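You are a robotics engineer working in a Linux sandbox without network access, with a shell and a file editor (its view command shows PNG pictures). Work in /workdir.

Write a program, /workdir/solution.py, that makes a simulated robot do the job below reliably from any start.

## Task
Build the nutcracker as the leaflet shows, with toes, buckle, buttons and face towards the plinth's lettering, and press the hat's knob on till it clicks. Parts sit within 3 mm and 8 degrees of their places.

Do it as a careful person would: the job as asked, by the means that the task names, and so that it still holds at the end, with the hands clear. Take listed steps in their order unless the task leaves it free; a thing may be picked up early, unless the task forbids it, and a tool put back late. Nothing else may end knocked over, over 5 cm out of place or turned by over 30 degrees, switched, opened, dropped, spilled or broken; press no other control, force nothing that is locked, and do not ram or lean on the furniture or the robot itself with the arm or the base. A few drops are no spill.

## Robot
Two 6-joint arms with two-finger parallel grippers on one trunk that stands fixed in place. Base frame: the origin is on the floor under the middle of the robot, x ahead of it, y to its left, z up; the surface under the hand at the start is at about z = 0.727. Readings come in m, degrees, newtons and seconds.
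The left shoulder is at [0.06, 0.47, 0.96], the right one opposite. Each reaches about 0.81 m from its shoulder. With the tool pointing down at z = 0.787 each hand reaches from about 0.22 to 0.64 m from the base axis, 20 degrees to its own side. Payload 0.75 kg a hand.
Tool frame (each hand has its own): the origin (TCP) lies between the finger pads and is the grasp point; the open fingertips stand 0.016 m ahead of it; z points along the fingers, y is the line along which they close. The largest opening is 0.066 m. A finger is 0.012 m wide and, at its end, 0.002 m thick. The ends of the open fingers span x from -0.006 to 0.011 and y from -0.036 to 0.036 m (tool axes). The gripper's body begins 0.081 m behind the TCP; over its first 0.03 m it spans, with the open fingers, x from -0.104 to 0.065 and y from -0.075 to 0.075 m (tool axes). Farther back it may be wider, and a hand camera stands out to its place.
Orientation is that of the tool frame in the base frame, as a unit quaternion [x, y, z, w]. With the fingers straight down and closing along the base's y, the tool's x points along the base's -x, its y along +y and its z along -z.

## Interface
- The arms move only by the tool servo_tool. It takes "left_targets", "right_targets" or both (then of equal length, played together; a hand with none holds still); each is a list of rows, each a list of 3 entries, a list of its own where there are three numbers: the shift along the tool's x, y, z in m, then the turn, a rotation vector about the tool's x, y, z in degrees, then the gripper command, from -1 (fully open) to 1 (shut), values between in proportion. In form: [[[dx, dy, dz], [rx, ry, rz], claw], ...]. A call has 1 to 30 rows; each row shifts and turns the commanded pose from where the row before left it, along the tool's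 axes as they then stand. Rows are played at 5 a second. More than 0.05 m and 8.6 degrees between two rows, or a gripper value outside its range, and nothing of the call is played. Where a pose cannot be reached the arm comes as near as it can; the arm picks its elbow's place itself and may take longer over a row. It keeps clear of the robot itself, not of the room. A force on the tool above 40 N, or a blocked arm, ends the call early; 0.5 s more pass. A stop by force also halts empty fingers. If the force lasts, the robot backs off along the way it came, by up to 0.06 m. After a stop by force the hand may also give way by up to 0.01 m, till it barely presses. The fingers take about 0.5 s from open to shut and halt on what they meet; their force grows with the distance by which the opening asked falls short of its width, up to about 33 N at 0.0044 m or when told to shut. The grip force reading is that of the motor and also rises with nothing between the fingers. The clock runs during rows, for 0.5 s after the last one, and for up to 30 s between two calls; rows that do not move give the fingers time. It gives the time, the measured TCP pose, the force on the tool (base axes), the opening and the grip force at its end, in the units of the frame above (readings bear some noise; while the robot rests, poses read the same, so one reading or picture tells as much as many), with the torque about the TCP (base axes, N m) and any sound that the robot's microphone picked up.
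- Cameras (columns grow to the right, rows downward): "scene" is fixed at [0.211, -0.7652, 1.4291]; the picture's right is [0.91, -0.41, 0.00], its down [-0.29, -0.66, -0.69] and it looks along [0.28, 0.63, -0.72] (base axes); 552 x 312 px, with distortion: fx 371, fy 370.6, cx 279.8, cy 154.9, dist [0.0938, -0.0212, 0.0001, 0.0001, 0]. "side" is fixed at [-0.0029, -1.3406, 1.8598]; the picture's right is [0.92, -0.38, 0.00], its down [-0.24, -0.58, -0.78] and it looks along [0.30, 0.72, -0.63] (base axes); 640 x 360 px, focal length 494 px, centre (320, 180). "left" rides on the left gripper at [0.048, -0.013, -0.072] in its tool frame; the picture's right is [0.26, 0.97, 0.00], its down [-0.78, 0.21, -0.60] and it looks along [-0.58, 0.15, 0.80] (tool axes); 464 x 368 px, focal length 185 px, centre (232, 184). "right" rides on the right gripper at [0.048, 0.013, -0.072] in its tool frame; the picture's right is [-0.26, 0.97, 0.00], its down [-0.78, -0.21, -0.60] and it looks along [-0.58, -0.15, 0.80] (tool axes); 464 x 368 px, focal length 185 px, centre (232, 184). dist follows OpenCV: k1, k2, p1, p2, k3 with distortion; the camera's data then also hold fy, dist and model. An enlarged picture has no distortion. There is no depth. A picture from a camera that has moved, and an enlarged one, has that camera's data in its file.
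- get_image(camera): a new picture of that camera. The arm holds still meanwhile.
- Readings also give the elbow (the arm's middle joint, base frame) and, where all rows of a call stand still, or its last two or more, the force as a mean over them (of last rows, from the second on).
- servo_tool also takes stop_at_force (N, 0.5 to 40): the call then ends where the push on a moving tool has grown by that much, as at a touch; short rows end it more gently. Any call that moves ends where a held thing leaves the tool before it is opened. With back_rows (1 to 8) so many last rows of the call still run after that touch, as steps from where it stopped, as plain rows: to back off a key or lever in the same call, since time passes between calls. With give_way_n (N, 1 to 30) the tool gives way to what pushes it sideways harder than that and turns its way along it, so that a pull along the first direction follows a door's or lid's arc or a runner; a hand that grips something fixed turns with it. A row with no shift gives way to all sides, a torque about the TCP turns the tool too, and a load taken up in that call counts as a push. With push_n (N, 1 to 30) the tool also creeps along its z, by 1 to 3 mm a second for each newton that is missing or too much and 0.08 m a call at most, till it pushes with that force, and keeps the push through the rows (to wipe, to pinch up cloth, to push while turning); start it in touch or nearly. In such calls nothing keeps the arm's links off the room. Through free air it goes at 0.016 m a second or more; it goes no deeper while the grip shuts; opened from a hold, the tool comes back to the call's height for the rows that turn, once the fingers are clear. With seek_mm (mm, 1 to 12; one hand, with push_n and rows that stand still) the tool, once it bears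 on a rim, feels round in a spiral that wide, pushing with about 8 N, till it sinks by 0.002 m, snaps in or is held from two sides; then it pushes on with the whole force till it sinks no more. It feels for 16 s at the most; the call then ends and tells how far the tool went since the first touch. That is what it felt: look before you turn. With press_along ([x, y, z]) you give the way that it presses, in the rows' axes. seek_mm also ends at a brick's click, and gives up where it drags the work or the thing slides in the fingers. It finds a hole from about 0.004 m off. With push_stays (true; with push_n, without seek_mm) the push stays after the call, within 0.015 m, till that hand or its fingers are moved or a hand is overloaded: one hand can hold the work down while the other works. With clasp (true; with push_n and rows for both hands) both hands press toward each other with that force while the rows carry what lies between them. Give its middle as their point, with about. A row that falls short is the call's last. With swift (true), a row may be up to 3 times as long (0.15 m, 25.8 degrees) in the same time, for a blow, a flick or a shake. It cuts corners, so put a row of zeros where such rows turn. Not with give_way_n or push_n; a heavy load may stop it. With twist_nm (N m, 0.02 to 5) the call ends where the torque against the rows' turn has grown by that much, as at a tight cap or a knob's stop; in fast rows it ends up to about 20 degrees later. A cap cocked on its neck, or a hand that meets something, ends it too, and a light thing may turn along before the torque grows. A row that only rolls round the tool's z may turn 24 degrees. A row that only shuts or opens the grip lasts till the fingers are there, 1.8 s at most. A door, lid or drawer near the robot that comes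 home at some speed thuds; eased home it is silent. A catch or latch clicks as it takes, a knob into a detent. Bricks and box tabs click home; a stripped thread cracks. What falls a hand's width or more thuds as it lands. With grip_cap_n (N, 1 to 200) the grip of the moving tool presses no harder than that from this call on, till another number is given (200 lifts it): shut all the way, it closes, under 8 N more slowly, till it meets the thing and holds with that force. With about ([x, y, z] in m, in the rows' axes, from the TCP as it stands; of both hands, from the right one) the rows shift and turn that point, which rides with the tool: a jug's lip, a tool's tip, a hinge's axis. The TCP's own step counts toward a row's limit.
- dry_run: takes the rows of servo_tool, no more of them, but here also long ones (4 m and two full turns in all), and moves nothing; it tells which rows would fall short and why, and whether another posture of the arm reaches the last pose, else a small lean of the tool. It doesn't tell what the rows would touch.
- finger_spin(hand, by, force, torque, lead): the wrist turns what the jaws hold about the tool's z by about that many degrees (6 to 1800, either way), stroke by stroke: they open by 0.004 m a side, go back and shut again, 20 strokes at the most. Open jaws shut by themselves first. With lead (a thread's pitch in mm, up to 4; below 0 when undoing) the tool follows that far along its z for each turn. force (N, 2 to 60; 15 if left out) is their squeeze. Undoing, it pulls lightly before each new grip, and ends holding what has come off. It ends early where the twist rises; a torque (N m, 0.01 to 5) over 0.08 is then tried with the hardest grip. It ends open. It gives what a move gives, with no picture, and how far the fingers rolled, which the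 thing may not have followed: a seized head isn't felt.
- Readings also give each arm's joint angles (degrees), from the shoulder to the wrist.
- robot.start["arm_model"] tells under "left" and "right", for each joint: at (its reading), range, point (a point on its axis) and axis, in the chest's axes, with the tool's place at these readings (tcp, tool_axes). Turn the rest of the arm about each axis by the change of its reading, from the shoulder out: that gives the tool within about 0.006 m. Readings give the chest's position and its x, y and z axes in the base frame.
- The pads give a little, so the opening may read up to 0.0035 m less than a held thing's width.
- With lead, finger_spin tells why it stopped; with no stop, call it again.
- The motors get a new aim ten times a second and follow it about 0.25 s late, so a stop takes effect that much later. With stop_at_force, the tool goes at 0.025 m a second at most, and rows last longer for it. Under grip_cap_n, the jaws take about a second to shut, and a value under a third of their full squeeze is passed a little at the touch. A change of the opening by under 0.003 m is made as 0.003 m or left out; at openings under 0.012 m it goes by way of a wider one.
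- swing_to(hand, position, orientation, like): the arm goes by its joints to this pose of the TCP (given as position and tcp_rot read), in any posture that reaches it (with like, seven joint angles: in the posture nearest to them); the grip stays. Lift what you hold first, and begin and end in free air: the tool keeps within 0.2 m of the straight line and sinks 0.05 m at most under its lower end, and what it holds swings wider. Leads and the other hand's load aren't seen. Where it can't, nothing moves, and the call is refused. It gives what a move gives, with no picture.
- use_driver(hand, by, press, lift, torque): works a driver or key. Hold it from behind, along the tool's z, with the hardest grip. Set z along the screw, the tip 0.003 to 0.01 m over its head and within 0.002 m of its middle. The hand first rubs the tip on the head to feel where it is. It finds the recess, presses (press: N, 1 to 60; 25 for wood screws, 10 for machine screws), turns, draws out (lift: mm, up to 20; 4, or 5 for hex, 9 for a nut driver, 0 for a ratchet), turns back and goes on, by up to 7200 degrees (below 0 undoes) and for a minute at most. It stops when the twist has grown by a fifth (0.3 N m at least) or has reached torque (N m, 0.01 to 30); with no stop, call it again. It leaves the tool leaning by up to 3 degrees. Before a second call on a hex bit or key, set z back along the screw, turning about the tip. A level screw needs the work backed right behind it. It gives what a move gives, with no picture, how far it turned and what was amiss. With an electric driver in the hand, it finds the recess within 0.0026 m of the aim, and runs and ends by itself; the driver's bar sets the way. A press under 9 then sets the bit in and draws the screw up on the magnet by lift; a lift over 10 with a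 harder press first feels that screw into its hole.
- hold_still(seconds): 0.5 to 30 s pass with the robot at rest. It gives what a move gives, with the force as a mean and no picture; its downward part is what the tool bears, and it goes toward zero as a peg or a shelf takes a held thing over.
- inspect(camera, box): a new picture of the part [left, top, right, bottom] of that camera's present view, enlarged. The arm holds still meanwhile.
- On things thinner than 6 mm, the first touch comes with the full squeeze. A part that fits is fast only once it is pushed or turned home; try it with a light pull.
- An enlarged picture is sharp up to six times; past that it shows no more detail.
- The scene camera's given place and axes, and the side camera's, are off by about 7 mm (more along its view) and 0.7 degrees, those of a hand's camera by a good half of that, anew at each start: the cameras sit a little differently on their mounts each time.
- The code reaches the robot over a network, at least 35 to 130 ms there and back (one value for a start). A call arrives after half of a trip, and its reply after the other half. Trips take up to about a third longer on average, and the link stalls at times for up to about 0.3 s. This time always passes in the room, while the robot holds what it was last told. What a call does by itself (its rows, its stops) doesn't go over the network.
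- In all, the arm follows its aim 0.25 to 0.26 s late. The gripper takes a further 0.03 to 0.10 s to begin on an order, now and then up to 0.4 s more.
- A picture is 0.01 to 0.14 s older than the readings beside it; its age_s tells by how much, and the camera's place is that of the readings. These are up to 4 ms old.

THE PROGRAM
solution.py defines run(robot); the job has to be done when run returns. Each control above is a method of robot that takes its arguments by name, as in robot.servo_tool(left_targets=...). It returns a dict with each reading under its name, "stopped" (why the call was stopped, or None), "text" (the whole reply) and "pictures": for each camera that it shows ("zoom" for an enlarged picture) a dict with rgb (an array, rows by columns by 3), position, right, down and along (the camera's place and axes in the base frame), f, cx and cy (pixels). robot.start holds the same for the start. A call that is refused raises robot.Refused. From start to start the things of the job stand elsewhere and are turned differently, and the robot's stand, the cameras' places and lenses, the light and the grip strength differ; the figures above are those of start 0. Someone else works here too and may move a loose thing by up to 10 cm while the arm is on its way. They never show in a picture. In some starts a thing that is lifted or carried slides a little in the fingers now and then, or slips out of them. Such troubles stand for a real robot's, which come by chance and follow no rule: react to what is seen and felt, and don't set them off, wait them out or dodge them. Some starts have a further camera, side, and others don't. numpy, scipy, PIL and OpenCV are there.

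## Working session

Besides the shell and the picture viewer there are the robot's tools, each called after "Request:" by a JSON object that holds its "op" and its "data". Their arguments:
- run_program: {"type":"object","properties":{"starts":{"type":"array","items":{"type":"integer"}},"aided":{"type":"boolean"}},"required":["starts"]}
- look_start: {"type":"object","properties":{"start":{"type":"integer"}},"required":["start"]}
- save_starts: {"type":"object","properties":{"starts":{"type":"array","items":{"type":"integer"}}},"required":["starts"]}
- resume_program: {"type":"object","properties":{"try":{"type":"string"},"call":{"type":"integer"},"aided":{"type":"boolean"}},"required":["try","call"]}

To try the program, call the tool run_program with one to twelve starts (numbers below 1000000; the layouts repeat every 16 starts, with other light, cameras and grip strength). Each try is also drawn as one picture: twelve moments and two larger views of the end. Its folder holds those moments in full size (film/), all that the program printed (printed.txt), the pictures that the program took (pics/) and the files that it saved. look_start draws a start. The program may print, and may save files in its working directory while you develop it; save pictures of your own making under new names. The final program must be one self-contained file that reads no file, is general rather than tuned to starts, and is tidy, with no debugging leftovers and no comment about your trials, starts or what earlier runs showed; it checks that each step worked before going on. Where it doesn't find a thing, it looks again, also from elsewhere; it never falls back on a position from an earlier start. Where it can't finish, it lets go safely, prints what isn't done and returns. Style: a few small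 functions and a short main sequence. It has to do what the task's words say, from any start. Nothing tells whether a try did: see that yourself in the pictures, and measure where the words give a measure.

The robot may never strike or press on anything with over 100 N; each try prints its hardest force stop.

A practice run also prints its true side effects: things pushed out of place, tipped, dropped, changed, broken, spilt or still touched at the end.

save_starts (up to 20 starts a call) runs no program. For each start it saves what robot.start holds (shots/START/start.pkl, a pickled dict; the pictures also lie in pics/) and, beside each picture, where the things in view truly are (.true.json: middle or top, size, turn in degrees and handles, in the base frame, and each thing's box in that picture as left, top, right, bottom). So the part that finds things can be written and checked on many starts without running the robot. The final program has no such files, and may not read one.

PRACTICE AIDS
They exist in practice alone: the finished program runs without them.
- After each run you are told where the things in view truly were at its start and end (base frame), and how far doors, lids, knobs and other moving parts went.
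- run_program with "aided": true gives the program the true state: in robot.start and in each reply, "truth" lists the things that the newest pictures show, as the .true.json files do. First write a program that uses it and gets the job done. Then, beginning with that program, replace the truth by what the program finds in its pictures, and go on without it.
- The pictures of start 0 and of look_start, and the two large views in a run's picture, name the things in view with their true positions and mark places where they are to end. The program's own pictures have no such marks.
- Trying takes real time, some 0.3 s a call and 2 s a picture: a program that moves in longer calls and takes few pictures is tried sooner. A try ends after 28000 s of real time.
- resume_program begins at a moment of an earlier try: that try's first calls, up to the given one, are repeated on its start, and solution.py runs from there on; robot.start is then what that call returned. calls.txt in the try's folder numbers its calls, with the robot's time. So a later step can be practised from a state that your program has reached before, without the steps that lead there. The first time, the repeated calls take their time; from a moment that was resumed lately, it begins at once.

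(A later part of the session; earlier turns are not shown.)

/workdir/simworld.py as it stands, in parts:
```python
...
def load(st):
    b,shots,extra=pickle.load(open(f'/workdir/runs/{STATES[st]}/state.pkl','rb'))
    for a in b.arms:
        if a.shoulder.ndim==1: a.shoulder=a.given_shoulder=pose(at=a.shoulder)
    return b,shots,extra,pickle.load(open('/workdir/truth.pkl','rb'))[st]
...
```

```bash
cd /workdir && cat src/e_planning.py src/f_bench.py src/b_parts.py
```

```text
# ---------------------------------------------------------------- planning

PARK = np.array([0, -35, 100, 0, 95, 0]) * DEG
TOUR = np.array([[5, -20, 125, 15, 35, 155], [-5, 15, 80, 10, 115, -5], [20, 10, 80, -15, 100, -80],
                 [55, 25, 65, -20, 60, -140], [45, -10, 120, -35, 40, -130]]) * DEG
RAISES = np.array([[0, s, e, 0, 0, 0] for s, e in ((0, 0), (-7, 0), (-20, 0), (-15, 22), (-35, 20), (-55, 45))]) * DEG
TURNS = spin(Z, np.arange(0, 360, 10) * DEG)
BACK, LIFT, HOVER, GAP = 50 * MM, 40 * MM, 20 * MM, 10 * MM
RANDOM = np.random.default_rng(0)


def slack(joints):
    """How far the joints are from their nearest limit."""
    return np.minimum(joints - LOW, HIGH - joints).min(-1)


def route(arm, goal, obstacles):
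    """Joint angles to pass through on a short way to the goal that keeps well clear of the obstacles."""
    start = arm.joints
    least = min(0, *clearance(arm.balls(np.array([start, goal]), arm.opening), obstacles)) - MM
    above = [*(start + RAISES[1:]), *(goal + RAISES[1:]), PARK]
    strays = [end + RANDOM.normal(0, 15 * DEG, 6) for end in (start, goal) for _ in range(7)]
    for stops, margin in (([], 25 * MM), (above, least), (above + strays, least)):
        nodes = np.array([start, goal] + [np.clip(stop, LOW, HIGH) for stop in stops])
        pairs = np.triu_indices(len(nodes), 1)
        balls = arm.balls(np.linspace(nodes[pairs[0]], nodes[pairs[1]], 30), arm.opening)
        steps = norm(np.gradient(balls[..., ::9, :3], axis=0), axis=-1).max(-1)
        gaps = clearance(balls, obstacles, 45 * MM)
        costs, narrowest = np.zeros((2, len(nodes), len(nodes)))
        costs[pairs] = 0.1 + (steps * (1 + 300 * np.exp((steps / 2 - gaps) / (5 * MM)))).sum(0)
        narrowest[pairs] = narrowest[pairs[::-1]] = gaps.min(0)
        following, path = dijkstra(costs, False, 1, True)[1], [0]
        while path[-1] != 1:
            path.append(following[path[-1]])
        if narrowest[path[:-1], path[1:]].min() > margin:
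            return nodes[path[1:]]
    raise Trouble(f'no free way for the {arm.side} arm')


def viewpoints(arm, points, distances, obstacles):
    """Postures from which the arm's camera has all the points in its frame."""
    tools = np.tile(np.eye(4), (8000, 1, 1))
    tools[:, :3, :3] = Rotation.random(len(tools), RANDOM).as_matrix()
    in_tool = arm.mount[:3, 3] + RANDOM.uniform(*distances, (len(tools), 1)) * [-0.32, 0, 0.95]
    tools[:, :3, 3] = (points.min(0) + points.max(0)) / 2 - (tools[:, :3, :3] @ in_tool[..., None])[..., 0]
    joints = arm.inverse(tools)
    joints = joints[(slack(joints) > 0) & (joints[:, 2] > 35 * DEG) & (np.abs(joints[:, 3]) < 110 * DEG)]
    joints = joints[clearance(arm.balls(joints, arm.opening), obstacles, 40 * MM) > 35 * MM]
    return [q for q in joints[:200] if arm.preview(q).shows(points, 15).all()]


def close_viewpoints(arm, points, obstacles):
    postures = viewpoints(arm, points, (0.14, 0.3), obstacles)
    return (postures if len(postures) > 20 else postures + viewpoints(arm, points, (0.3, 0.45), obstacles))[:70]


def grasps_at(kind, height, wide, narrow):
    """Tool poses round one waist of a part, their jaw widths and their costs."""
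    depths = {8 * MM: 0, 3.5 * MM: 0.6, 3 * MM - narrow / 3: 16}  # how far the fingertips pass the axis, and its cost
    leans = [spin(Y, np.pi - lean * DEG) for lean in range(0, 151, 10)]
    hands = [spin(Z, roll) @ pose(at=(-3.7 * MM, 0, depth - 16 * MM)) for roll in (0, np.pi) for depth in depths]
    length = SHAPES[kind].corners[:, 2].max()
    holds = [raised(lean, height) for lean in leans] + [raised(spin(X, np.pi / 2), length / 2)]
    poses = TURNS[:, None] @ np.array([hold @ hand for hold in holds for hand in hands])
    across, along, endwise = np.moveaxis(np.abs(poses[..., :3, 1]), -1, 0)
    widths = 2 * np.hypot(wide * across, narrow * along) + length * endwise
    costs = (np.resize(list(depths.values()), poses.shape[1]) + 0.25 * np.arccos(-poses[..., 2, 2]) ** 2 + 3 * endwise
             + (wide > narrow) * (20 * along ** 2 * across + 1.5) * across)
    part = [Body(SHAPES[kind], pose())]
    closed = clearance(carried(poses, finger_balls(widths)), part, 0.0) > -1.5 * MM
    entering = np.min([clearance(carried(poses @ pose(at=-Z * BACK * k), finger_balls(widths + GAP)), part, 6 * MM)
                       for k in np.linspace(0.15, 1, 6)], 0)
    costs += 4 * np.exp(1 - entering / MM) + 3 * ~(np.roll(closed, 1, 0) & np.roll(closed, -1, 0))
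    return poses, widths, np.where(closed & (entering > MM) & (widths < OPEN - 6 * MM), costs, np.inf)


@functools.cache
def grasps(kind):
    """Tool poses in a part's frame (by turn about its axis and by style), their jaw widths and their costs."""
    poses, widths, costs = zip(*[grasps_at(kind, *np.array(waist) * MM) for waist in WAISTS[kind]])
    return np.hstack(poses), np.hstack(widths), np.hstack([cost + 3 * rank for rank, cost in enumerate(costs)])


def drawn_out(kind, T):
    """The shift that brings a part at the pose T out from under the edge of the robot's stand."""
    return pose(at=X * max(0, 0.19 - apply(T, SHAPES[kind].corners)[:, 0].min()))


def grasp_costs(arm, kind, T, lift, obstacles):
    """What it costs the arm to take or leave a part at the pose T with each of its grasps."""
    (poses, widths, own), shares = grasps(kind), (0, 0.15, 0.35, 0.6, 1)
    joints = arm.inverse(np.array([T @ poses @ pose(at=-Z * BACK * k) for k in shares]
                                  + [drawn_out(kind, T) @ raised(T, lift * k) @ poses for k in shares]))
    usable = np.isfinite(own) & (slack(joints).min(0) > 0) & (np.ptp(joints, axis=0).max(-1) < 70 * DEG)
    openings = [np.minimum(widths + GAP, OPEN)] * 5 + [widths] * 5
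    usable[usable] = clearance(arm.balls(joints[0, usable], widths[usable]), obstacles, 2 * MM) > MM
    gaps = np.min([clearance(arm.balls(q[usable], opening[usable]), obstacles, 12 * MM) for q, opening in zip(joints, openings)], 0)
    costs = np.full(own.shape, np.inf)
    costs[usable] = np.where(gaps > MM, (5 * MM / gaps) ** 2, np.inf) + 2 * np.exp(-slack(joints[:, usable]).min(0) / (8 * DEG))
    return costs + own / 2


def stations(arms, kind, T, any_turn, lift, obstacles):
    """The pose T, or all its turns about the part's axis, each with its costs by arm and grasp."""
    costs = np.array([grasp_costs(arm, kind, T, lift, obstacles) for arm in arms])
    return [(T @ turn, np.roll(costs, -k, 1)) for k, turn in enumerate(TURNS if any_turn else TURNS[:1])]


def cheapest_carry(start, goals, rests):
    """Of the ways from the costs start to a goal, by way of up to two rests: the cost and the first carry."""
    places = goals + rests
    costs = np.array([costs.ravel() for _, costs in places], np.float32)
    onward = np.r_[np.zeros(len(goals)), np.full(len(rests), np.inf)].astype(np.float32)
    for _ in range(2):
        onward[len(goals):] = 2 + (costs[len(goals):] + (costs + onward[:, None]).min(0)).min(1)
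    total = costs + onward[:, None] + start.ravel().astype(np.float32)
    place, choice = np.unravel_index(total.argmin(), total.shape)
    return total[place, choice], np.unravel_index(choice, start.shape), places[place][0], place < len(goals)


# ---------------------------------------------------------------- the bench and what is known of it

TABLE = slab('table', (0, 1200), (-1200, 1200), (-60, -12))
STAND = Body(Shape(1000, ('none', block((-200, 179), (-700, 700), (800, 836)) + block((-200, 165), (-700, 700), (772,))),
                   *[disc('none', 85, 836, 1000, at=(60, 470 * s)) for s in SIDES]), pose())
UNSEEN = Body(Shape(1000, ('none', block((100, 1000), (-1000, 1000), (0, 830))),
                    ('none', block((660, 1000), (-1000, 1000), (0, 1010)))), pose())


class Bench:
    """The two arms and the things before them."""

    def __init__(self, robot):
        self.arms = [Arm(robot, side) for side in ('left', 'right')]
        self.plinth, self.board = Body(PLINTH, pose(at=0.74 * Z), 'plinth'), Body(BOARD, pose(), 'board')
        self.fixtures, self.loose, self.built = [STAND, UNSEEN], [], []
        self.refuted = []  # the kinds and places of finds that a close look did not bear out

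    @property
    def table(self):
        return Body(TABLE, pose(at=self.plinth.pose[2, 3] * Z))

    @property
    def step(self):
        """The leaflet's next step: the kind of part, what it goes on, its seat there and how far it slides down."""
        kind, on, seat, entry = STEPS[len(self.built)]
        base = next(body for body in [self.plinth] + self.built if body.name == on)
        return kind, base, pose(at=np.array(seat) * MM), entry * MM

    def shift_work(self, shift):
        for body in [self.plinth] + self.built:
            body.pose = shift @ body.pose

    def scene(self, *without):
        bodies = [self.table, self.board, self.plinth] + self.fixtures + self.loose + self.built
        return [body for body in bodies if body not in without]

    def other(self, arm):
        return self.arms[arm is self.arms[0]]

    def obstacles(self, arm, ahead=()):
        """What an arm has to keep clear of; the other arm counts as it stands and at the tool poses ahead of it."""
        other = self.other(arm)
        postures = [other.joints, *map(other.inverse, ahead)]
        return self.scene(arm.held) + [body for joints in postures for body in other.bodies(joints)]

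    def travel(self, arm, joints):
        if joints is PARK and np.abs(joints - arm.joints).max() < 3 * DEG:
            return
        for stop in route(arm, joints, self.obstacles(arm)):
            arm.move(stop, pace=1, learning=0)
        arm.anchor()

    def shoot(self, arm):
        other = self.other(arm)
        return Shot(arm, other.bodies(other.joints))

    def tour(self):
        """Views of the whole table, by one arm after the other."""
        views = []
        for arm in self.arms:
            self.travel(self.other(arm), PARK)
            arm.opening = OPEN
            postures = TOUR + RANDOM.uniform(-3, 3, TOUR.shape) * DEG
            for joints in postures[clearance(arm.balls(postures, OPEN), self.obstacles(arm)) > 25 * MM]:
                self.travel(arm, joints)
                views.append(self.shoot(arm).panorama())
        return views

    def face(self, arm, bodies, points, known, ahead=()):
        """Shoot the points from where the arm's camera adds most to what the known views tell of the bodies."""
        scene, others, obstacles = self.scene(), self.shoot(arm).in_the_way, self.obstacles(arm, ahead)
        so_far = [sum((4 * Outline(view, body, scene).information() for view in known), spread(2, 6)) for body in bodies]

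        def doubt(joints):
            view = arm.preview(joints, others)
            total = sum(np.diag(inv(weight + Outline(view, body, scene).information())) @ np.repeat([1, body.shape.radius ** 2], 3)
                        for body, weight in zip(bodies, so_far))
            return total * (1 + 0.05 * norm(joints - arm.joints))

        postures = close_viewpoints(arm, points, obstacles)
        if not postures:
            raise Trouble(f'the {arm.side} camera cannot face the {bodies[0].name}')
        self.travel(arm, min(postures, key=doubt))
        return self.shoot(arm)

    def free_spots(self, part):
        """The freest place in each of twelve fields of the board, the handiest first."""
        middles, spots = block(range(-250, 251, 100), (-65, 65), (0,)), []
        for field in apply(self.board.pose, np.array(middles)[:, None] * MM + grid(60 * MM, 10 * MM, (X, Y))):
            free = np.minimum(room(field + 10 * MM * Z, self.scene(part)[2:]), part.shape.radius + 50 * MM)
            merit = free - 0.2 * norm(field[:, :2] - (0.35, 0), axis=1)
            spots.append((-merit.max(), *field[merit.argmax()]))
        return np.array(sorted(spots))[:, 1:]

    def stands(self, part):
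        """Poses in which a part can stand on the board."""
        return np.vstack([pose(at=spot) @ TURNS for spot in self.free_spots(part)])

    def plan(self, part, seat=None, entry=0):
        """The next carry of a part toward its seat, or else a free place: arm, grasp, width, place, whether the last."""
        def options(places, any_turn, lift=LIFT):
            return [each for T in places for each in stations(self.arms, part.name, T, any_turn, lift, self.scene(part))]

        spots, round_part, rests = [pose(at=spot) for spot in self.free_spots(part)], part.name not in KEYED, []
        sunk = min(room(part.corners, [self.board, self.table]).min(), 0)
        start = options([raised(part.pose, -sunk)], False)[0][1]
        goals = options(spots[:4], True) if seat is None else options([seat], round_part, entry + HOVER)
        best = cheapest_carry(start, goals, rests)
        if best[0] > 5:
            rests += options(spots, True)
            best = cheapest_carry(start, goals, rests)
        if best[0] > 11 and abs(part.pose[2, 2]) < 0.3:
            lying = pose(at=-np.r_[part.middle[:2], part.corners[:, 2].min()]) @ part.pose
            rests += options([spot @ turn @ lying for spot in spots[:5] for turn in TURNS[::4]], round_part)
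            best = cheapest_carry(start, goals, rests)
        cost, (arm, *grasp), place, home = best
        if not np.isfinite(cost):
            raise Trouble(f'no grasp takes the {part.name} to its place')
        poses, widths, _ = grasps(part.name)
        trace('plan', part.name, cost, arm, grasp, home)  #DEV
        return self.arms[arm], poses[tuple(grasp)], widths[tuple(grasp)], place, home


# ---------------------------------------------------------------- the kit (mm; every front faces -y)

def disc(paint, radius, low, high, **more):
    return paint, lathe((radius, low), (radius, high), **more)


def peg(radius, low, high, at=(0, 0)):
    return 'wood', lathe((radius, low), (radius, high - 1.2), (radius - 1, high), at=at)


def stud(paint, angle, height, *profile):
    """A round solid that sticks out level from the axis, at an angle from the front."""
    return paint, apply(pose(Z * angle * DEG, height * Z) @ spin(X, np.pi / 2), lathe(*profile))


def slab(paint, xs, ys, zs, spacing=1000):
    return Shape(spacing, (paint, block(xs, ys, zs)))


SIDES = (-1, 1)
BOARD = slab('grey', (-330, 330), (-150, 150), (-12, 0), 5)
LEAFLET = Shape(1000, ('white', block((-215, 215), (-5, 40), (0, 22))),
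                ('white', block((-210, 210), (15, 195), (0,)) + block((-210, 210), (150, 195), (268,))))
PLINTH = Shape(2, ('green', block((-85, 85), (-59.9, 59.9), (0, 29.7))), disc('wood', 17.1, 20, 29.72, at=(55, -25)),
               *[peg(3, 29.7, 125, (14 * s, 10)) for s in SIDES])
TOE = (5.5, 0.3), (6.5, 0.5), (7.3, 1.05), (7.8, 1.85), (8, 2.8), (8, 8.5), (7.77, 9.7), (7.07, 10.75), (6, 11.45), (4.8, 11.7)
SHAPES = dict(
    boot=Shape(1, disc('black', 12, 0.3, 37), disc('gold', 12.5, 36, 41.8), disc('hole', 3.25, 0.28, 41.82),
               ('black', [point for at in itertools.product((-0.9, 0.9), (0, -19)) for point in lathe(*TOE, at=at)])),
    leg=Shape(1, ('white', lathe((10.8, 0), (11.6, 0.9), (11.6, 39), (10.8, 39.9))), disc('hole', 3.1, -0.02, 39.92),
              disc('chalk', 10.8, -0.01, 1)),
    skirt=Shape(1, ('red', lathe((29, 0), (29, 23.5), (26, 24), oval=0.72)), disc('black', 29.25, 14.7, 23.5, oval=0.72),
                ('gold', block((-6, 6), (-22.4, -15), (14.3, 23.2))), ('wood', block((-9.9, 9.9), (-5.9, 5.9), (24.1, 34.5)))),
    chest=Shape(1, disc('red', 25.8, 0, 47, oval=0.77), peg(5, 54.7, 67),
                ('red', block((-52, 52), (-6.4, 6.4), (47, 54.7)) + block((-45.6, 45.6), (-12.8, 12.8), (47, 54.7))),
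                *[disc('gold', 26.5, z - 0.8, z + 0.8, oval=0.77, arc=(-28, 28)) for z in (10, 23, 36)],
                *[disc('wood', 8.7, 48, 54.72, at=(39 * s, 0)) for s in SIDES],
                *[disc('none', 7.7, 46.98, 54.74, at=(39 * s, 0)) for s in SIDES]),
    arm=Shape(1, disc('white', 7.4, 0, 11.7), disc('gold', 7.4, 11.7, 16.6), disc('red', 7.4, 16.6, 62),
              ('gold', lathe((11, 62), (11, 74), (7, 78)))),
    head=Shape(1, disc('white', 21.15, 1, 41), ('pale', lathe((20, 0), (21.1, 1), (21.1, 41), (20.1, 42))), peg(5, 42, 52),
               disc('hole', 6, -0.04, 5), disc('skin', 21.22, 8.9, 40.8, arc=(-61, 61)), disc('red', 21.29, 8.9, 15.6, arc=(-25, 25)),
               stud('skin', 0, 23.6, (3, 20), (1.8, 26.8)), *[stud('blue', 23.4 * s, 30.4, (2.15, 20), (2.15, 21.3)) for s in SIDES],
               *[('black', [point for a in range(0, 29, 7)
                            for point in lathe((21.3, 17.3 - a / 24), (21.3, 20.6 - a / 22), arc=(a * s, a * s))]) for s in SIDES]),
    hat=Shape(1, ('black', lathe((21, 0), (22, 1), (22, 38.9), (20.1, 41))), disc('black', 24, 0.9, 3.85),
              disc('gold', 22.05, 6.8, 12), disc('pale', 20.1, 30, 41.02), peg(3, 41, 49)),
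    knob=Shape(0.8, ('gold', lathe((7, 0), (7.9, 1), (7.9, 13.5), (6.5, 17), (2, 23))), disc('hole', 3.4, -0.02, 5)),
    drum=Shape(1, ('gold', lathe((15.2, 0), (15.9, 3.7))), disc('blue', 15.9, 3.7, 30.7), disc('gold', 16, 30.7, 34.9),
               disc('white', 16, 34.9, 35)))

# Where each kind can be gripped, the best place first: the height on its axis, and its half widths there along x and y.
WAISTS = dict(boot=[(32, 12, 12)], leg=[(28, 11.6, 11.6)], skirt=[(18, 29, 21.5), (34, 11.5, 11.5)],
              chest=[(34, 25.8, 20), (63, 5, 5)], arm=[(71, 11, 11)], head=[(28, 21, 21), (49, 5, 5)],
              hat=[(26, 22, 22)], knob=[(10, 8, 8)], drum=[(26, 16, 16)])
KEYED = ('boot', 'skirt', 'chest', 'head')

# The leaflet's steps: the part, what it goes on, its seat there, and how far it slides down to that seat.
STEPS = [('boot', 'plinth', (-14, 10, 30), 95), ('boot', 'plinth', (14, 10, 30), 95),
         ('leg', 'plinth', (-14, 10, 72), 53), ('leg', 'plinth', (14, 10, 72), 53),
         ('skirt', 'plinth', (0, 10, 112), 13), ('chest', 'skirt', (0, 0, 25), 10),
         ('arm', 'chest', (-39, 0, -7), 62), ('arm', 'chest', (39, 0, -7), 62),
         ('head', 'chest', (0, 0, 55), 12), ('hat', 'head', (0, 0, 42), 10), ('knob', 'hat', (0, 0, 41), 8),
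         ('drum', 'plinth', (55, -25, 22), 8)]
```

```bash
cd /workdir && cat src/h_finding.py src/g_calibration.py; cat build.py devrun.py
```

```text
# ---------------------------------------------------------------- finding things

RESTING = spread(10, 10, 3, 6, 6, 20)
LEVEL = spread(20, 20, 0.3, 0.1, 0.1, 5)
SURE, SEEN, STILL_THERE = 0.39, 0.27, 0.2  # the least ratings of a sure find, of any find, and of a thing where it was left


@functools.cache
def restings(kind):
    """The ways in which a part can rest with its middle over the origin, upright first, each in all its turns."""
    shape, ways = SHAPES[kind], []
    faces = ConvexHull(shape.corners - shape.middle).equations
    for down in [-Z, X] + [Z] * (kind != 'leg') + [-X, Y, -Y] * (kind in KEYED):
        *down, depth = faces[(faces[:, :3] @ down / faces[:, 3]).argmin()]
        T = pose(Rotation.align_vectors(-Z, down)[0].as_matrix(), -depth * Z) @ pose(at=-shape.middle)
        ways.append(TURNS[::2 if kind in KEYED or abs(down[2]) < 0.9 else 36] @ T)
    return ways


def overlay(views, images, points, scene):
    """For each view, its image's values at a grid of points, masked where these are hidden."""
    layers = []
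    for view, image in zip(views, images):
        (pixels, depth), seen = view.project(points), view.shows(points)
        seen[seen] = view.cast(scene, pixels[seen])[0] * depth[seen] < 1
        hidden = cv2.dilate(np.uint8(~seen), np.ones((5, 5)))
        values = np.atleast_3d(sample(image, pixels))
        layers.append(np.ma.array(values, mask=hidden[..., None] + 0 * values))
    return np.ma.stack(layers)


def find_work(bench, views):
    """Find the plinth again, with what is built on it."""
    before = bench.plinth.pose
    seen = search(views, bench.plinth, [bench.plinth] + bench.built, before @ spin(Z, np.arange(-30, 31, 10) * DEG),
                  grid(0.16, 6 * MM, (X, Y)), 5 * MM, LEVEL)
    found, bench.plinth.pose = bench.plinth.pose, before
    trace('work', seen, fmt(offset(before, found)[:3] * 1000))  #DEV
    if seen < SEEN:
        raise Trouble('the plinth is not to be seen')
    bench.shift_work(found @ inv(before))


def find_furnishings(bench, views):
    """Find the board under the plinth and the leaflet behind it, in a picture of the table as from above."""
    level = bench.plinth.pose[2, 3] - 6 * MM
    points = np.array(block(range(1000, 100, -3), range(750, -750, -3), (level / MM,))).reshape(300, 500, 3) * MM
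    rgb = np.ma.median(overlay(views, [view.smooth for view in views], points, [STAND]), 0)
    rgb = rgb.data[tuple(ndimage.distance_transform_edt(rgb.mask[..., 0], return_indices=True)[1])]
    warmth = np.clip(np.log((rgb[..., :1] + 10) / (rgb[..., 2:] + 10)), 0.15, 0.8)
    rgb = 150 + warmth * [80, 0, -80]
    above = View(dict(rgb=rgb, f=1 / MM, cx=250, cy=150), Body(None, pose(-np.c_[Y, X, Z], (0.55, 0, level + 3))))
    board, lip = bench.board, Body(slab('white', (-210, 210), (0, 100), (0, 10), 5), None)
    search([above], board, [board, bench.table], pose(at=bench.plinth.pose[:3, 3]) @ spin(Z, np.arange(-180, 0, 4) * DEG),
           grid(0.18, 12 * MM, (X, Y)), 10 * MM, LEVEL)
    priors = {board: (board.pose, LEVEL), **{view.eye: (view.eye.expected, spread(1.5, 0.3)) for view in views}}
    fit(views, [board, bench.plinth], [board, bench.table, bench.plinth] + bench.built, priors, 6 * MM)
    behind = [board.pose @ pose(Z * turn * DEG, (x, 0.3, -12 * MM)) for turn in range(-40, 41, 5) for x in (-0.22, 0, 0.22)]
    seen = search([above], lip, [lip, bench.table], behind, grid(0.17, 12 * MM, (X, Y)), 10 * MM, LEVEL)
    trace('furnishings', above, board, lip, seen)  #DEV
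    bench.fixtures = [STAND, Body(LEAFLET, lip.pose)]


def bumps(bench, views):
    """Points on and around the board at which the views agree that something small stands out, the plainest first."""
    points = np.array(block(range(-520, 521, 4), range(-240, 301, 4), (6,))).reshape(261, -1, 3) * MM
    points, solid = apply(bench.board.pose, points), [bench.plinth] + bench.fixtures + bench.built
    points[room(points, [bench.plinth]) < 0] += 30 * MM * Z
    blobs = [cv2.blur(sum(cv2.cornerMinEigenVal(colour, 21) for colour in cv2.split(view.smooth)), (11, 11))
             for view in views]
    layers = np.ma.log(overlay(views, blobs, points, solid)[..., 0] / 3e-5 + 1)
    strength = ndimage.gaussian_filter((layers.sum(0) / (layers.count(0) + 0.5)).filled(0), 2)
    strength -= 0.7 * ndimage.grey_opening(strength, 32)
    trace('bump', strength)  #DEV
    peaks = (strength == ndimage.maximum_filter(strength, 7)) & (strength > 0.7)
    return points[peaks][np.argsort(-strength[peaks])][:45]


def clear_views(bench, views, point):
    """The pieces around a point of the views that show it from near and from aside."""
    def hindrance(view):
        near = point + grid(20 * MM, 20 * MM) + 20 * MM * Z
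        pixels, depth = view.project(near)
        hidden = (view.cast(bench.scene()[2:], pixels)[0] * depth > 1) | ~view.shows(near)
        return depth.mean() + hidden.mean() + 0.4 * unit(view.eye.pose[:3, 3] - point)[2] ** 6

    return [view.around(point, 0.11) for view in sorted(views, key=hindrance)[:3] if view.shows(point)]


def orient(views, part, scene, eyes=()):
    """Fit a part again in all its turns about its own axis, and end for end if it lies; rates the fit."""
    turns = TURNS[::2 if part.name in KEYED else 36]
    if abs(part.pose[2, 2]) < 0.7:
        turns = np.vstack([turns, part.shape.end_for_end @ turns])
    gaps = clearance(carried(part.pose @ turns, part.shape.balls), [body for body in scene if body is not part], 0.0)
    poses = part.pose @ turns[gaps > gaps.max() - 5 * MM]
    return search(views, part, scene, poses, grid(4.5 * MM, 1.5 * MM), 1.2 * MM, RESTING, eyes)


def try_kind(bench, views, point, kind, upright, instead_of=None):
    """A part of that kind, upright or not, as it best explains the views near a point; and how well it does."""
    part, place = Body(SHAPES[kind], None, kind), pose(at=point - 6 * MM * Z)
    scene = [body for body in bench.scene(instead_of) if room(point, [body]) < 0.08] + [part]
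    size, (standing, *others) = part.shape.radius, restings(kind)
    shifts = grid((40 if instead_of else 12) * MM + 0.45 * size, 2.5 * MM + 0.06 * size, (X, Y))
    shifts = np.vstack([shifts - drop * MM * Z for drop in (0, 6, 12)])
    local = apply(inv(bench.board.pose), point)
    for axis in np.flatnonzero(np.abs(np.abs(local) - BOARD.half)[:2] < size):
        others.append(spin(np.cross(Z, bench.board.pose[:3, axis]), np.sign(local[axis]) * 20 * DEG) @ standing)
    poses = place @ (standing if upright else np.vstack(others))
    rating = search(views, part, scene, poses, shifts, 1.5 * MM + 0.04 * size, RESTING)
    rating = orient(views, part, scene) if rating > SEEN else rating
    sunk = room(part.corners, [bench.board, bench.table]) < -3 * MM
    core = apply(part.pose, part.shape.balls[:, :3]) * 0.7 + part.middle * 0.3
    shown = sum(np.mean(view.shows(core) & (view.cast(scene, view.project(core)[0])[2] == len(scene) - 1)) for view in views)
    doubts = sum(name == kind and norm(place - part.middle) < 20 * MM for name, place in bench.refuted)
    return rating * (1 - sunk.mean()) ** 2 * min(shown / 1.2, 1) * 0.8 ** doubts, part


def best_kit(bench, found, least):
    """The best rated of the found parts, as many of each kind as are not built in yet, and the kinds that lack."""
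    parts, lacking = [], collections.Counter(step[0] for step in STEPS[len(bench.built):])
    for rating, part in sorted(found, key=lambda pair: -pair[0]):
        if rating > least and lacking[part.name] and room(part.middle, parts) > 0.6 * part.shape.half.min():
            parts.append(part)
            lacking[part.name] -= 1
    return parts, list(+lacking)


def find_parts(bench, views, found):
    """Add what the views show of the parts that still lack, with ratings, to those found."""
    bench.loose, (_, base, seat, _) = [], bench.step
    points = [*bumps(bench, views), apply(base.pose @ seat, 8 * MM * Z)]
    for upright, (rank, point) in itertools.product((True, False), enumerate(points)):
        sure, lacking = best_kit(bench, found, np.interp(rank, (10, 24), (0.5, SURE)))
        if lacking and room(point, sure) > 8 * MM:
            pieces = clear_views(bench, views, point)
            found += [try_kind(bench, pieces, point, kind, upright) for kind in lacking]
    bench.loose = best_kit(bench, found, SEEN)[0]
    trace('survey', bench, views, found)  #DEV


def survey(bench, views):
    """Find the work, the board, the leaflet and the loose parts in views of the whole table; in doubt, in more views."""
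    found = []
    for again in (False, True):
        views = bench.tour() if again else views
        find_work(bench, views)
        find_furnishings(bench, views)
        find_parts(bench, views, found)
        if not best_kit(bench, found, SURE)[1]:
            break


def telling_view(bench, part, views, margin=35 * MM):
    """A close view of a part, by either arm and from a new side, that best tells its pose from a rival one."""
    rival, others = Body(part.shape, (part.rivals or [part.pose @ spin(Z, np.pi)])[0]), bench.scene(part)
    sides = [unit(view.eye.pose[:3, 3] - part.middle) for view in views]

    def merit(arm, joints):
        view = arm.preview(joints)
        pixel, depth = view.project(part.middle)
        pixels = pixel + grid(1, 0.07, (X, Y))[:, :2] * part.shape.radius * view.f / depth
        (_, paint, which), (_, other_paint, _) = (view.cast([body] + others, pixels) for body in (part, rival))
        novelty = min([1] + [norm(unit(view.eye.pose[:3, 3] - part.middle) - side) for side in sides])
        return ((paint != other_paint).sum() + 0.1 * (which == 0).sum()) * novelty / (depth + 0.1)

    options = [(arm, joints) for arm in bench.arms
               for joints in close_viewpoints(arm, part.corners, bench.scene() + bench.other(arm).bodies(PARK))]
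    if not options:
        raise Trouble(f'no camera can face the {part.name}')
    arm, joints = max(options, key=lambda option: merit(*option))
    bench.travel(bench.other(arm), PARK)
    bench.travel(arm, joints)
    return bench.shoot(arm).close_up(part.corners, margin)


def locate(bench, part, views):
    """Measure a loose part in close views, even if it has rolled or fallen over."""
    middle, point = part.middle, np.r_[part.middle[:2], bench.board.pose[2, 3] + 6 * MM]
    before = part.pose  #DEV
    search(views, part, bench.scene(), [part.pose], grid(14 * MM, 2 * MM), 2 * MM, RESTING)
    seen = orient(views, part, bench.scene(), [view.eye for view in views[1:]])
    if seen < 2 * SEEN:
        for rating, other in [try_kind(bench, views, point, part.name, upright, part) for upright in (True, False)]:
            trace('other', seen, rating)  #DEV
            if rating > seen + 0.1:
                seen, part.pose, part.rivals = rating, other.pose, other.rivals
    trace('observe', 'examine', views, bench.scene(), [part], [before], [seen])  #DEV
    if seen < SEEN:
        bench.refuted.append((part.name, middle))
        raise Trouble(f'the {part.name} is not where it was seen')


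def countersink(bench, view, leg):
    """How plainly a view shows the countersink round the bore in a leg's foot; below 0 where it shows a bare bore."""
    fit([view], [leg], bench.scene(), {leg: (leg.pose, spread(1, 1))}, 1.5 * MM)
    pixels, depth = view.project(apply(leg.pose, np.multiply.outer((3.9 * MM, 4.5 * MM), TURNS[:, :3, 0])))
    colours = sample(view.smooth, pixels)
    telling = (view.cast(bench.scene(), pixels[1])[0] * (depth[1] - MM) < 1) & (colours.min((0, 2)) < 245)
    step = ndimage.uniform_filter1d(np.subtract(*tones(colours)[..., 0]) * telling, 5, mode='wrap')
    facing = unit(leg.pose[:3, 3] - view.eye.pose[:3, 3]) @ leg.pose[:3, 2]
    trace('ring', facing, telling, step, view, pixels)  #DEV
    return max(facing - 0.3, 0) * telling @ (np.minimum(np.abs(step), 0.06) - 0.018)


def find_foot(bench, leg):
    """Settle which end of a lying leg is its foot."""
    views, ends, votes = [], (leg.pose, leg.pose @ leg.shape.end_for_end), np.zeros(2)
    while len(views) < 4 and np.ptp(votes) < 0.25:
        views.append(telling_view(bench, leg, views, 0))
        for end, leg.pose in enumerate(ends):
            votes[end] += countersink(bench, views[-1], leg)
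        leg.pose, leg.rivals = ends[votes.argmax()], [ends[1 - votes.argmax()]]
    trace('votes', fmt(votes, 2))  #DEV


def examine(bench, part):
    """Look closely at a loose part from new sides till its pose is beyond doubt; gives the arm that faces it."""
    for arm in bench.arms:
        arm.opening = OPEN
    views = [telling_view(bench, part, [])]
    while len(views) < (4 if part.rivals and part.name != 'leg' else 2):
        views.append(telling_view(bench, part, views))
        locate(bench, part, views)
    if part.name == 'leg' and abs(part.pose[2, 2]) < 0.7:
        find_foot(bench, part)
    return views[-1].eye.arm


# ---------------------------------------------------------------- calibrating the arms on the plinth

Fix = collections.namedtuple('Fix', 'shot eye weight')


def green_patches(view, height):
    """Poses of the plinth that would explain the green patches in a view."""
    red, green, blue = np.log(view.smooth + 40.0).transpose(2, 0, 1)
    mask = cv2.morphologyEx(np.uint8(green - np.maximum(red, blue) > 0.08), cv2.MORPH_OPEN, np.ones((3, 3)))
    for contour in cv2.findContours(mask, cv2.RETR_EXTERNAL, cv2.CHAIN_APPROX_SIMPLE)[0]:
        rays, eye = view.rays(contour[:, 0]), view.eye.pose[:3, 3]
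        ground = eye + rays * (height + 20 * MM - eye[2]) / np.minimum(rays[:, 2:], -0.01)
        middle, sides, angle = cv2.minAreaRect(ground[:, :2].astype(np.float32))
        if 0.07 < min(sides) < 0.2 and 0.12 < max(sides) < 0.25:
            yield from (pose(Z * (angle + turn) * DEG, (*middle, height)) for turn in range(0, 360, 90))


def fixes_in(bench, views):
    """Where the cameras were in the plinth's frame, for those of the views that show the plinth."""
    for view in views:
        probe, shot = Body(PLINTH, bench.plinth.pose), view.eye
        guesses = [probe.pose, *green_patches(view, probe.pose[2, 3])]
        seen = search([view], probe, [probe], guesses, grid(20 * MM, 4 * MM), 4 * MM, spread(20, 4))
        if seen > 0.35 and view.shows(probe.corners[:8]).sum() > 4:
            outlines, covariance = fit([view], [probe], [probe], {shot: (shot.pose, spread(15, 3))}, 2 * MM)
            trace('fix', seen, support(outlines, probe))  #DEV
            if support(outlines, probe) > 0.6:
                yield Fix(shot, inv(probe.pose) @ shot.pose, np.linalg.cholesky(inv(covariance + inv(BY_JOINTS))).T)


def adjust(bench, fixes):
    """Find the plinth's pose and the errors of the arms that explain the fixes; gives the fixes that agree."""
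    if not fixes:
        raise Trouble('the plinth was not found')
    fixes = sorted(fixes, key=lambda fix: fix.shot.arm.side)
    plinth = fixes[-1].shot.expected @ inv(fixes[-1].eye)
    plinth = pose(Z * np.arctan2(plinth[1, 0], plinth[0, 0]), plinth[:3, 3])
    start = [(arm.offsets, arm.mount, arm.shoulder) for arm in bench.arms]

    def misses(change):
        bench.plinth.pose, doubts, found = moved(plinth, np.r_[change[:3], 0, 0, change[3]]), [], []
        for arm, (offsets, mount, shoulder), own in zip(bench.arms, start, change[4:].reshape(2, 3, 6)):
            arm.offsets, arm.mount, arm.shoulder = offsets + own[0], moved(mount, own[1]), moved(shoulder, own[2])
            doubts += [arm.offsets / DEG / (0.7, 0.5, 0.5, 3, 2, 3),
                       offset(arm.likely_mount[0], arm.mount) @ np.sqrt(arm.likely_mount[1]),
                       offset(arm.given_shoulder, arm.shoulder) @ np.sqrt(spread(3, 0.3))]
            if its := [(fix.shot.motors, fix.eye, fix.weight) for fix in fixes if fix.shot.arm is arm]:
                motors, eyes, weights = map(np.array, zip(*its))
                errors = offset(arm.forward(motors + arm.offsets) @ arm.mount, bench.plinth.pose @ eyes)
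                found += list((weights @ errors[..., None])[..., 0])
        return np.concatenate(found + doubts)

    best = least_squares(misses, np.zeros(40), loss='soft_l1', f_scale=2, x_scale=0.01, max_nfev=20)
    worst = np.abs(misses(best.x)).reshape(-1, 6).max(1)[:len(fixes)]
    trace('adjust', worst)  #DEV
    return fixes if worst.max() < 7 else adjust(bench, [fix for fix, miss in zip(fixes, worst) if miss < worst.max()])


def measure_mount(arm, views):
    """Measure where a camera sits on its hand from how it sees the fingers."""
    eye, hands = Body(None, arm.mount), {view: jaws(pose(), view.eye.width) for view in views if view.eye.arm is arm}
    eye.pose = pose(at=-sum(sweep([view.through(eye)], hand[:2], hand, grid(10 * MM, MM), MM)[0]
                            for view, hand in hands.items()) / len(hands)) @ eye.pose
    for reach in np.array([2, 0.8, 0.4]) * MM:
        outlines = [outline for view, hand in hands.items()
                    for outline in outlines_of([view.through(eye)], hand[:2], hand, reach)]
        solve(outlines, {eye: (arm.mount, spread(3, 0.4))}, reach * np.geomspace(1, 0.3, 5))
    arm.likely_mount = eye.pose, spread(0.15, 0.15, 0.3, 0.15, 0.15, 0.1)


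def circle_plinth(bench, arm):
    """Close views of the plinth from postures that differ as much as can be."""
    bench.travel(bench.other(arm), PARK)
    arm.opening, done = OPEN, list(TOUR)
    postures = viewpoints(arm, bench.plinth.corners, (0.22, 0.34), bench.obstacles(arm))
    for _ in postures[:10]:
        done.append(max(postures, key=lambda joints: norm((joints - done) * [2, 2, 2, 1, 1, 0.5], axis=1).min()))
        bench.travel(arm, done[-1])
        yield bench.shoot(arm).close_up(bench.plinth.corners)


def calibrate(bench):
    """Learn how the arms truly stand from the plinth, anew if that was moved meanwhile; gives views of the table."""
    for _ in range(3):
        views = bench.tour()
        fixes = adjust(bench, list(fixes_in(bench, views)))
        for arm in bench.arms[::-1]:
            wanted = 9 - sum(fix.shot.arm is arm for fix in fixes)
            fixes += itertools.islice(fixes_in(bench, circle_plinth(bench, arm)), wanted)
            measure_mount(arm, views)
        fixes = adjust(bench, fixes)
        trace('calibrated', bench, 0, fixes)  #DEV
        if min(sum(fix.shot.arm is arm for fix in fixes) for arm in bench.arms) > 6:
            for view in views:
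                view.eye.pose = view.eye.expected
            return views
    raise Trouble('the plinth was not seen well enough')
"""build.py -> final.py (tidy concatenation of src/)"""
import glob,re
s=''.join(open(f).read() for f in sorted(glob.glob('/workdir/src/[a-y]_*.py')))
s=''.join(l for l in s.splitlines(True) if not l.rstrip().endswith('#DEV'))
assert 'trace(' not in s
open('/workdir/final.py','w').write(s); compile(s,'final','exec'); print(len(s.splitlines()),'lines; longest',max(map(len,s.splitlines())))
import sys; sys.path.insert(0,'/workdir')
import dev
from dev import *
TRUTH=[]
def verdict(things):
    P=[t for t in things if 'plinth' in t['name']][0]; T=pose(Z*P['yaw']*DEG,P['centre'])@pose(at=-.0625*Z); base={'plinth':pose()}; out=[]; ok=True
    for k,on,seat,e in STEPS:
        S=base[on]@pose(at=np.array(seat)*MM); base.setdefault(k,S); m=apply(T@S,SHAPES[k].middle)
        t=min([t for t in things if t['name'].endswith(k)],key=lambda t:norm(t['centre']-m),default=None)
        if t is None: out.append(k+'?'); continue
        d=norm(t['centre']-m)*1000; y=(t['yaw']-P['yaw']+180)%360-180 if k in KEYED else 0; ok&=d<3 and abs(y)<8 and t['tilt']<8
        out.append(f'{k[:2]}{d:.0f}'+f'/{y:+.0f}'*(k in KEYED)+f't{t["tilt"]}'*(t['tilt']>1))
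    return ('OK ' if ok else 'FAIL ')+' '.join(out)
class Counted:
    def __init__(s,robot,n=0): s.robot,s.n,s.start,s.Refused,s.pics=robot,n,robot.start,robot.Refused,0
    def servo_tool(s,**k): s.n+=1; return s.robot.servo_tool(**k)
    def swing_to(s,**k): s.n+=1; return s.robot.swing_to(**k)
    def inspect(s,**k): s.n+=1; s.pics+=1; r=s.robot.inspect(**k); TRUTH.append((NOBS[0]+1,s.n,r.get('truth'))); return r
def save(b,name,*more):
    r=b.arms[0].robot; R=[a.reading for a in b.arms]
    for a in b.arms: a.robot=None; a.reading={k:v for k,v in a.reading.items() if k!='pictures'}
    pickle.dump((b,*more),open(name,'wb'))
    for a,x in zip(b.arms,R): a.robot=r; a.reading=x
def restore(f):
    b,*more=pickle.load(open(f,'rb'))
    for p in b.loose+b.built: p.shape=SHAPES[p.name]
    b.plinth.shape=PLINTH; b.fixtures[0]=STAND
    return (b,*more)
def run(robot):
    out,sys.stdout=sys.stdout,open('log.txt','w')
    R=Counted(robot); t0=time.time(); add0,survey0=dev.add_part,dev.survey
    def add(b):
        save(b,f'state{R.n}.pkl'); print(f'== {len(b.built)} {b.step[0]} call {R.n} pics {R.pics} t {max(a.reading["time"] for a in b.arms):.0f} cpu {time.process_time():.0f} wall {time.time()-t0:.0f}',flush=True)
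        if len(b.built)>=STOP[0] and R.pics: raise SystemExit
        HOOK['keep']=lambda n,*m:save(b,n,*m); add0(b)
    def sur(b,views):
        save(b,f'survey{R.n}.pkl',views); NS.append(len(b.built))
        if len(NS)>6 or NS[1:].count(len(b.built))>2: raise SystemExit
        HOOK['keep']=lambda n,*m:save(b,n,*m); survey0(b,views)
    dev.add_part,dev.survey=add,sur; STOP=[99]; NS=[]
    if robot.start['time']>1:
        f,*stop=open('/workdir/resume.txt').read().split(); b=restore(f)[0]; R.n=int(f.split('state')[-1][:-4]); STOP=[int(x) for x in stop] or STOP
        for a in b.arms: a.robot=R
        dev.Bench,B0=(lambda r:(setattr(dev,'Bench',B0),b)[1]),dev.Bench; dev.calibrate=lambda b:None
        dev.survey=lambda b,v:v and sur(b,v)
        if len(STOP)>1: dev.clear_hands=lambda b:sys.exit()
    try: dev.run(R)
    except SystemExit: pass
    except Exception:
        import traceback; traceback.print_exc(file=out); print('CRASH')
    pickle.dump((LAG,TRUTH),open('lag.pkl','wb'))
    if 'truth' in robot.start: print('VERDICT',verdict(sum((robot.get_image(camera=c)['truth'] for c in ('scene','left','right')),[])))
    print(f'== end call {R.n} pics {R.pics} cpu {time.process_time():.0f} wall {time.time()-t0:.0f} mem {__import__("resource").getrusage(0).ru_maxrss>>10}',flush=True); sys.stdout=out
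```

```bash
cd /workdir && cat > tmp/q.py <<'E'
import pickle
s=pickle.load(open('shots/0/start.pkl','rb'))
print(s['arm_model']['left']['range'], s['arm_model']['right']['range'])
E
./py tmp/q.py; cat src/a_geometry.py | head -80; cat tmp/dry.py
```

```text
[[-175.0, 175.0], [-104.0, 70.0], [0.0, 0.0], [2.0, 178.0], [-175.0, 175.0], [-105.0, 126.0], [-175.0, 175.0]] [[-175.0, 175.0], [-104.0, 70.0], [0.0, 0.0], [2.0, 178.0], [-175.0, 175.0], [-105.0, 126.0], [-175.0, 175.0]]
import collections
import copy
import functools
import itertools

import cv2
import numpy as np
from scipy import ndimage
from scipy.optimize import least_squares
from scipy.sparse.csgraph import dijkstra
from scipy.spatial import ConvexHull
from scipy.spatial.transform import Rotation

MM, DEG = 0.001, np.pi / 180
X, Y, Z = np.eye(3)
norm, inv = np.linalg.norm, np.linalg.inv


# ---------------------------------------------------------------- poses

def pose(turn=(0, 0, 0), at=(0, 0, 0)):
    """A 4x4 pose from a rotation (vector or matrix) and a position."""
    T, turn = np.eye(4), np.asarray(turn, float)
    T[:3, :3] = turn if turn.ndim == 2 else cv2.Rodrigues(turn)[0]
    T[:3, 3] = at
    return T


def spin(axis, angles):
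    """The poses that turn about an axis by each of the angles."""
    K, angles = np.pad(np.cross(np.eye(3), axis), (0, 1)), np.asarray(angles, float)[..., None, None]
    return np.eye(4) + np.sin(angles) * K + (1 - np.cos(angles)) * (K @ K)


def apply(T, points):
    return np.asarray(points) @ T[:3, :3].T + T[:3, 3]


def unit(v):
    return v / (norm(v, axis=-1, keepdims=True) + 1e-12)


def moved(T, step):
    """T shifted by step[:3] and turned about its own origin by step[3:]."""
    return pose(pose(step[3:])[:3, :3] @ T[:3, :3], T[:3, 3] + step[:3])


def raised(T, height):
    return pose(at=height * Z) @ T


def offset(A, B):
    """The step that moves pose A to pose B."""
    turn = Rotation.from_matrix(B[..., :3, :3] @ np.swapaxes(A[..., :3, :3], -1, -2))
    return np.concatenate([B[..., :3, 3] - A[..., :3, 3], turn.as_rotvec()], -1)


def spread(*sigmas):
    """The weight matrix of a pose that is known to so many mm (3 values) and degrees (3 values)."""
    return np.diag((np.repeat(sigmas, 6 // len(sigmas)) * np.repeat([MM, DEG], 3)) ** -2.0)


# ---------------------------------------------------------------- shapes

PAINTS = dict(none=(150, 130, 110), table=(175, 140, 100), grey=(130, 131, 135), green=(50, 115, 65),
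              black=(42, 42, 42), gold=(175, 135, 50), white=(225, 222, 218), chalk=(225, 222, 218),
              red=(165, 42, 42), wood=(215, 175, 125), pale=(240, 225, 195), blue=(55, 85, 155),
              skin=(205, 155, 125), hole=(70, 55, 40))
PAINT = {name: i for i, name in enumerate(PAINTS)}


def lathe(*profile, at=(0, 0), oval=1.0, arc=(0, 360)):
    """Corner points of a round solid from (radius, height) pairs; arc is in degrees from the front (-y)."""
    count = int(np.ceil((arc[1] - arc[0]) / (9 if max(profile)[0] > 9 else 18)))
    angles = np.linspace(*arc, count + 1) * DEG
    return [(at[0] + r * np.sin(a), at[1] - oval * r * np.cos(a), z) for r, z in profile for a in angles]


def block(xs, ys, zs):
    return list(itertools.product(xs, ys, zs))
"""picture-free dry run: dry.py [-v] [-j jitter] starts"""
import dev
from simworld import *
class Dry:
    class Refused(Exception): pass
    def __init__(s,b): s.b=b; s.t=0; s.n=0
    def reply(s,a,T,w=None):
        r=dict(a.reading); r.update({f'{a.side}_position':T[:3,3],f'{a.side}_tcp_rot':Rotation.from_matrix(T[:3,:3]).as_quat(),'stopped':None,'heard':'snap','time':s.t}); s.n+=1
        if w is not None: r[f'{a.side}_grip_width']=w
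        return r
    def servo_tool(s,**k):
        (key,rows),=k.items(); a=s.b.arms[key[0]=='r']; T=pose(Rotation.from_quat(a.read('tcp_rot')).as_matrix(),a.read('position')); Q=[]
        for d,r,c in rows:
            assert norm(d)<.05 and norm(r)<8.6,(d,r); T=T@pose(np.array(r)*DEG,d); Q.append(a.motors(T))
        Q=np.array(Q); s.low=min(getattr(s,'low',9),slack(Q).min()); s.t+=len(rows)*.2+.6
        return s.reply(a,T,2*WAISTS[a.held.name][0][2]*MM if a.held else (1-c)/2*OPEN)
    def swing_to(s,hand,position,orientation,like): s.t+=.9; return s.reply(s.b.arms[hand[0]=='r'],pose(Rotation.from_quat(orientation).as_matrix(),position))
def stub():
    dev.search=lambda views,body,scene,poses,*a,**k:(setattr(body,'pose',poses[0]),.6)[1]; dev.fit=lambda *a:([],None); Shot.close_up=lambda s,*a:s.frame; dev.DRAG=np.zeros(6); dev.countersink=lambda b,v,l:hash(l.pose[:3,2].round(1).tobytes())%7; dev.orient=lambda *a:.6
    for h in 'votes ring observe step settle grip press SITS reading'.split(): HOOK[h]=lambda *a:0
    HOOK['plan']=lambda *a:print(style(*a)+('' if a[-1] else '>'),end=' ',flush=True) if VERB or a[1]>6 or not a[-1] else 0
def world(st,jit=0,seed=0):
    b,views,tr=cal(st); L,pl,bo=from_truth(tr); C=b.board.pose@inv(bo.pose); rng=np.random.default_rng(seed)
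    for q in L:
        p=min([p for p in b.loose if p.name==q.name],key=lambda p:norm(p.middle-q.middle))
        if q.pose[2,2]>.99: p.pose=C@q.pose
    if jit:
        D=moved(b.plinth.pose,np.r_[rng.normal(0,.004,2),0,0,0,rng.normal(0,.01)])@inv(b.plinth.pose)
        for p in b.loose+[b.plinth,b.board]: p.pose=D@p.pose
        for p in b.loose:
            if p.name not in KEYED: p.pose=p.pose@spin(Z,rng.uniform(0,6.3))
    if jit>1:
        p=b.plinth if rng.random()<.5 else b.loose[rng.integers(12)]; T=p.pose
        for _ in range(300):
            p.pose=moved(T,np.r_[unit(rng.normal(0,1,2))*rng.uniform(.03,.1),0,0,0,rng.uniform(-.5,.5)])
            if clearance(carried(raised(p.pose,.015),p.shape.balls),b.scene(p)[2:])>.015 and (np.abs(apply(inv(b.board.pose),p.corners))[:,:2]<BOARD.half[:2]).all() and p.corners[:,2].min()>b.board.pose[2,3]-.004: print('moved',p.name,end=' '); break
        else: p.pose=T
    R=Dry(b)
    for a in b.arms: a.robot=R; a.aim=a.joints-a.offsets; a.sag=a.drag=np.zeros(6); a.way=np.ones(6); a.held=None; a.heard_click=False
    return b,R
VERB='-v' in sys.argv
if __name__=='__main__':
    stub(); A=[a for a in sys.argv[1:] if a[0]!='-']; jit=sum(a=='-j' for a in sys.argv)
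    for a in A:
        st,_,seed=a.partition(':'); print(a,f'L{int(st)%16}',end=': '); b,R=world(int(st),jit,int(seed or 0)); t0=time.time()
        try:
            while len(b.built)<12: add_part(b)
            clear_hands(b)
        except Trouble as e: print('TROUBLE',len(b.built),e,end=' ')
        print(f'| t{R.t:.0f} n{R.n} low{R.low/DEG:.0f} cpu{time.time()-t0:.0f}',flush=True)
```

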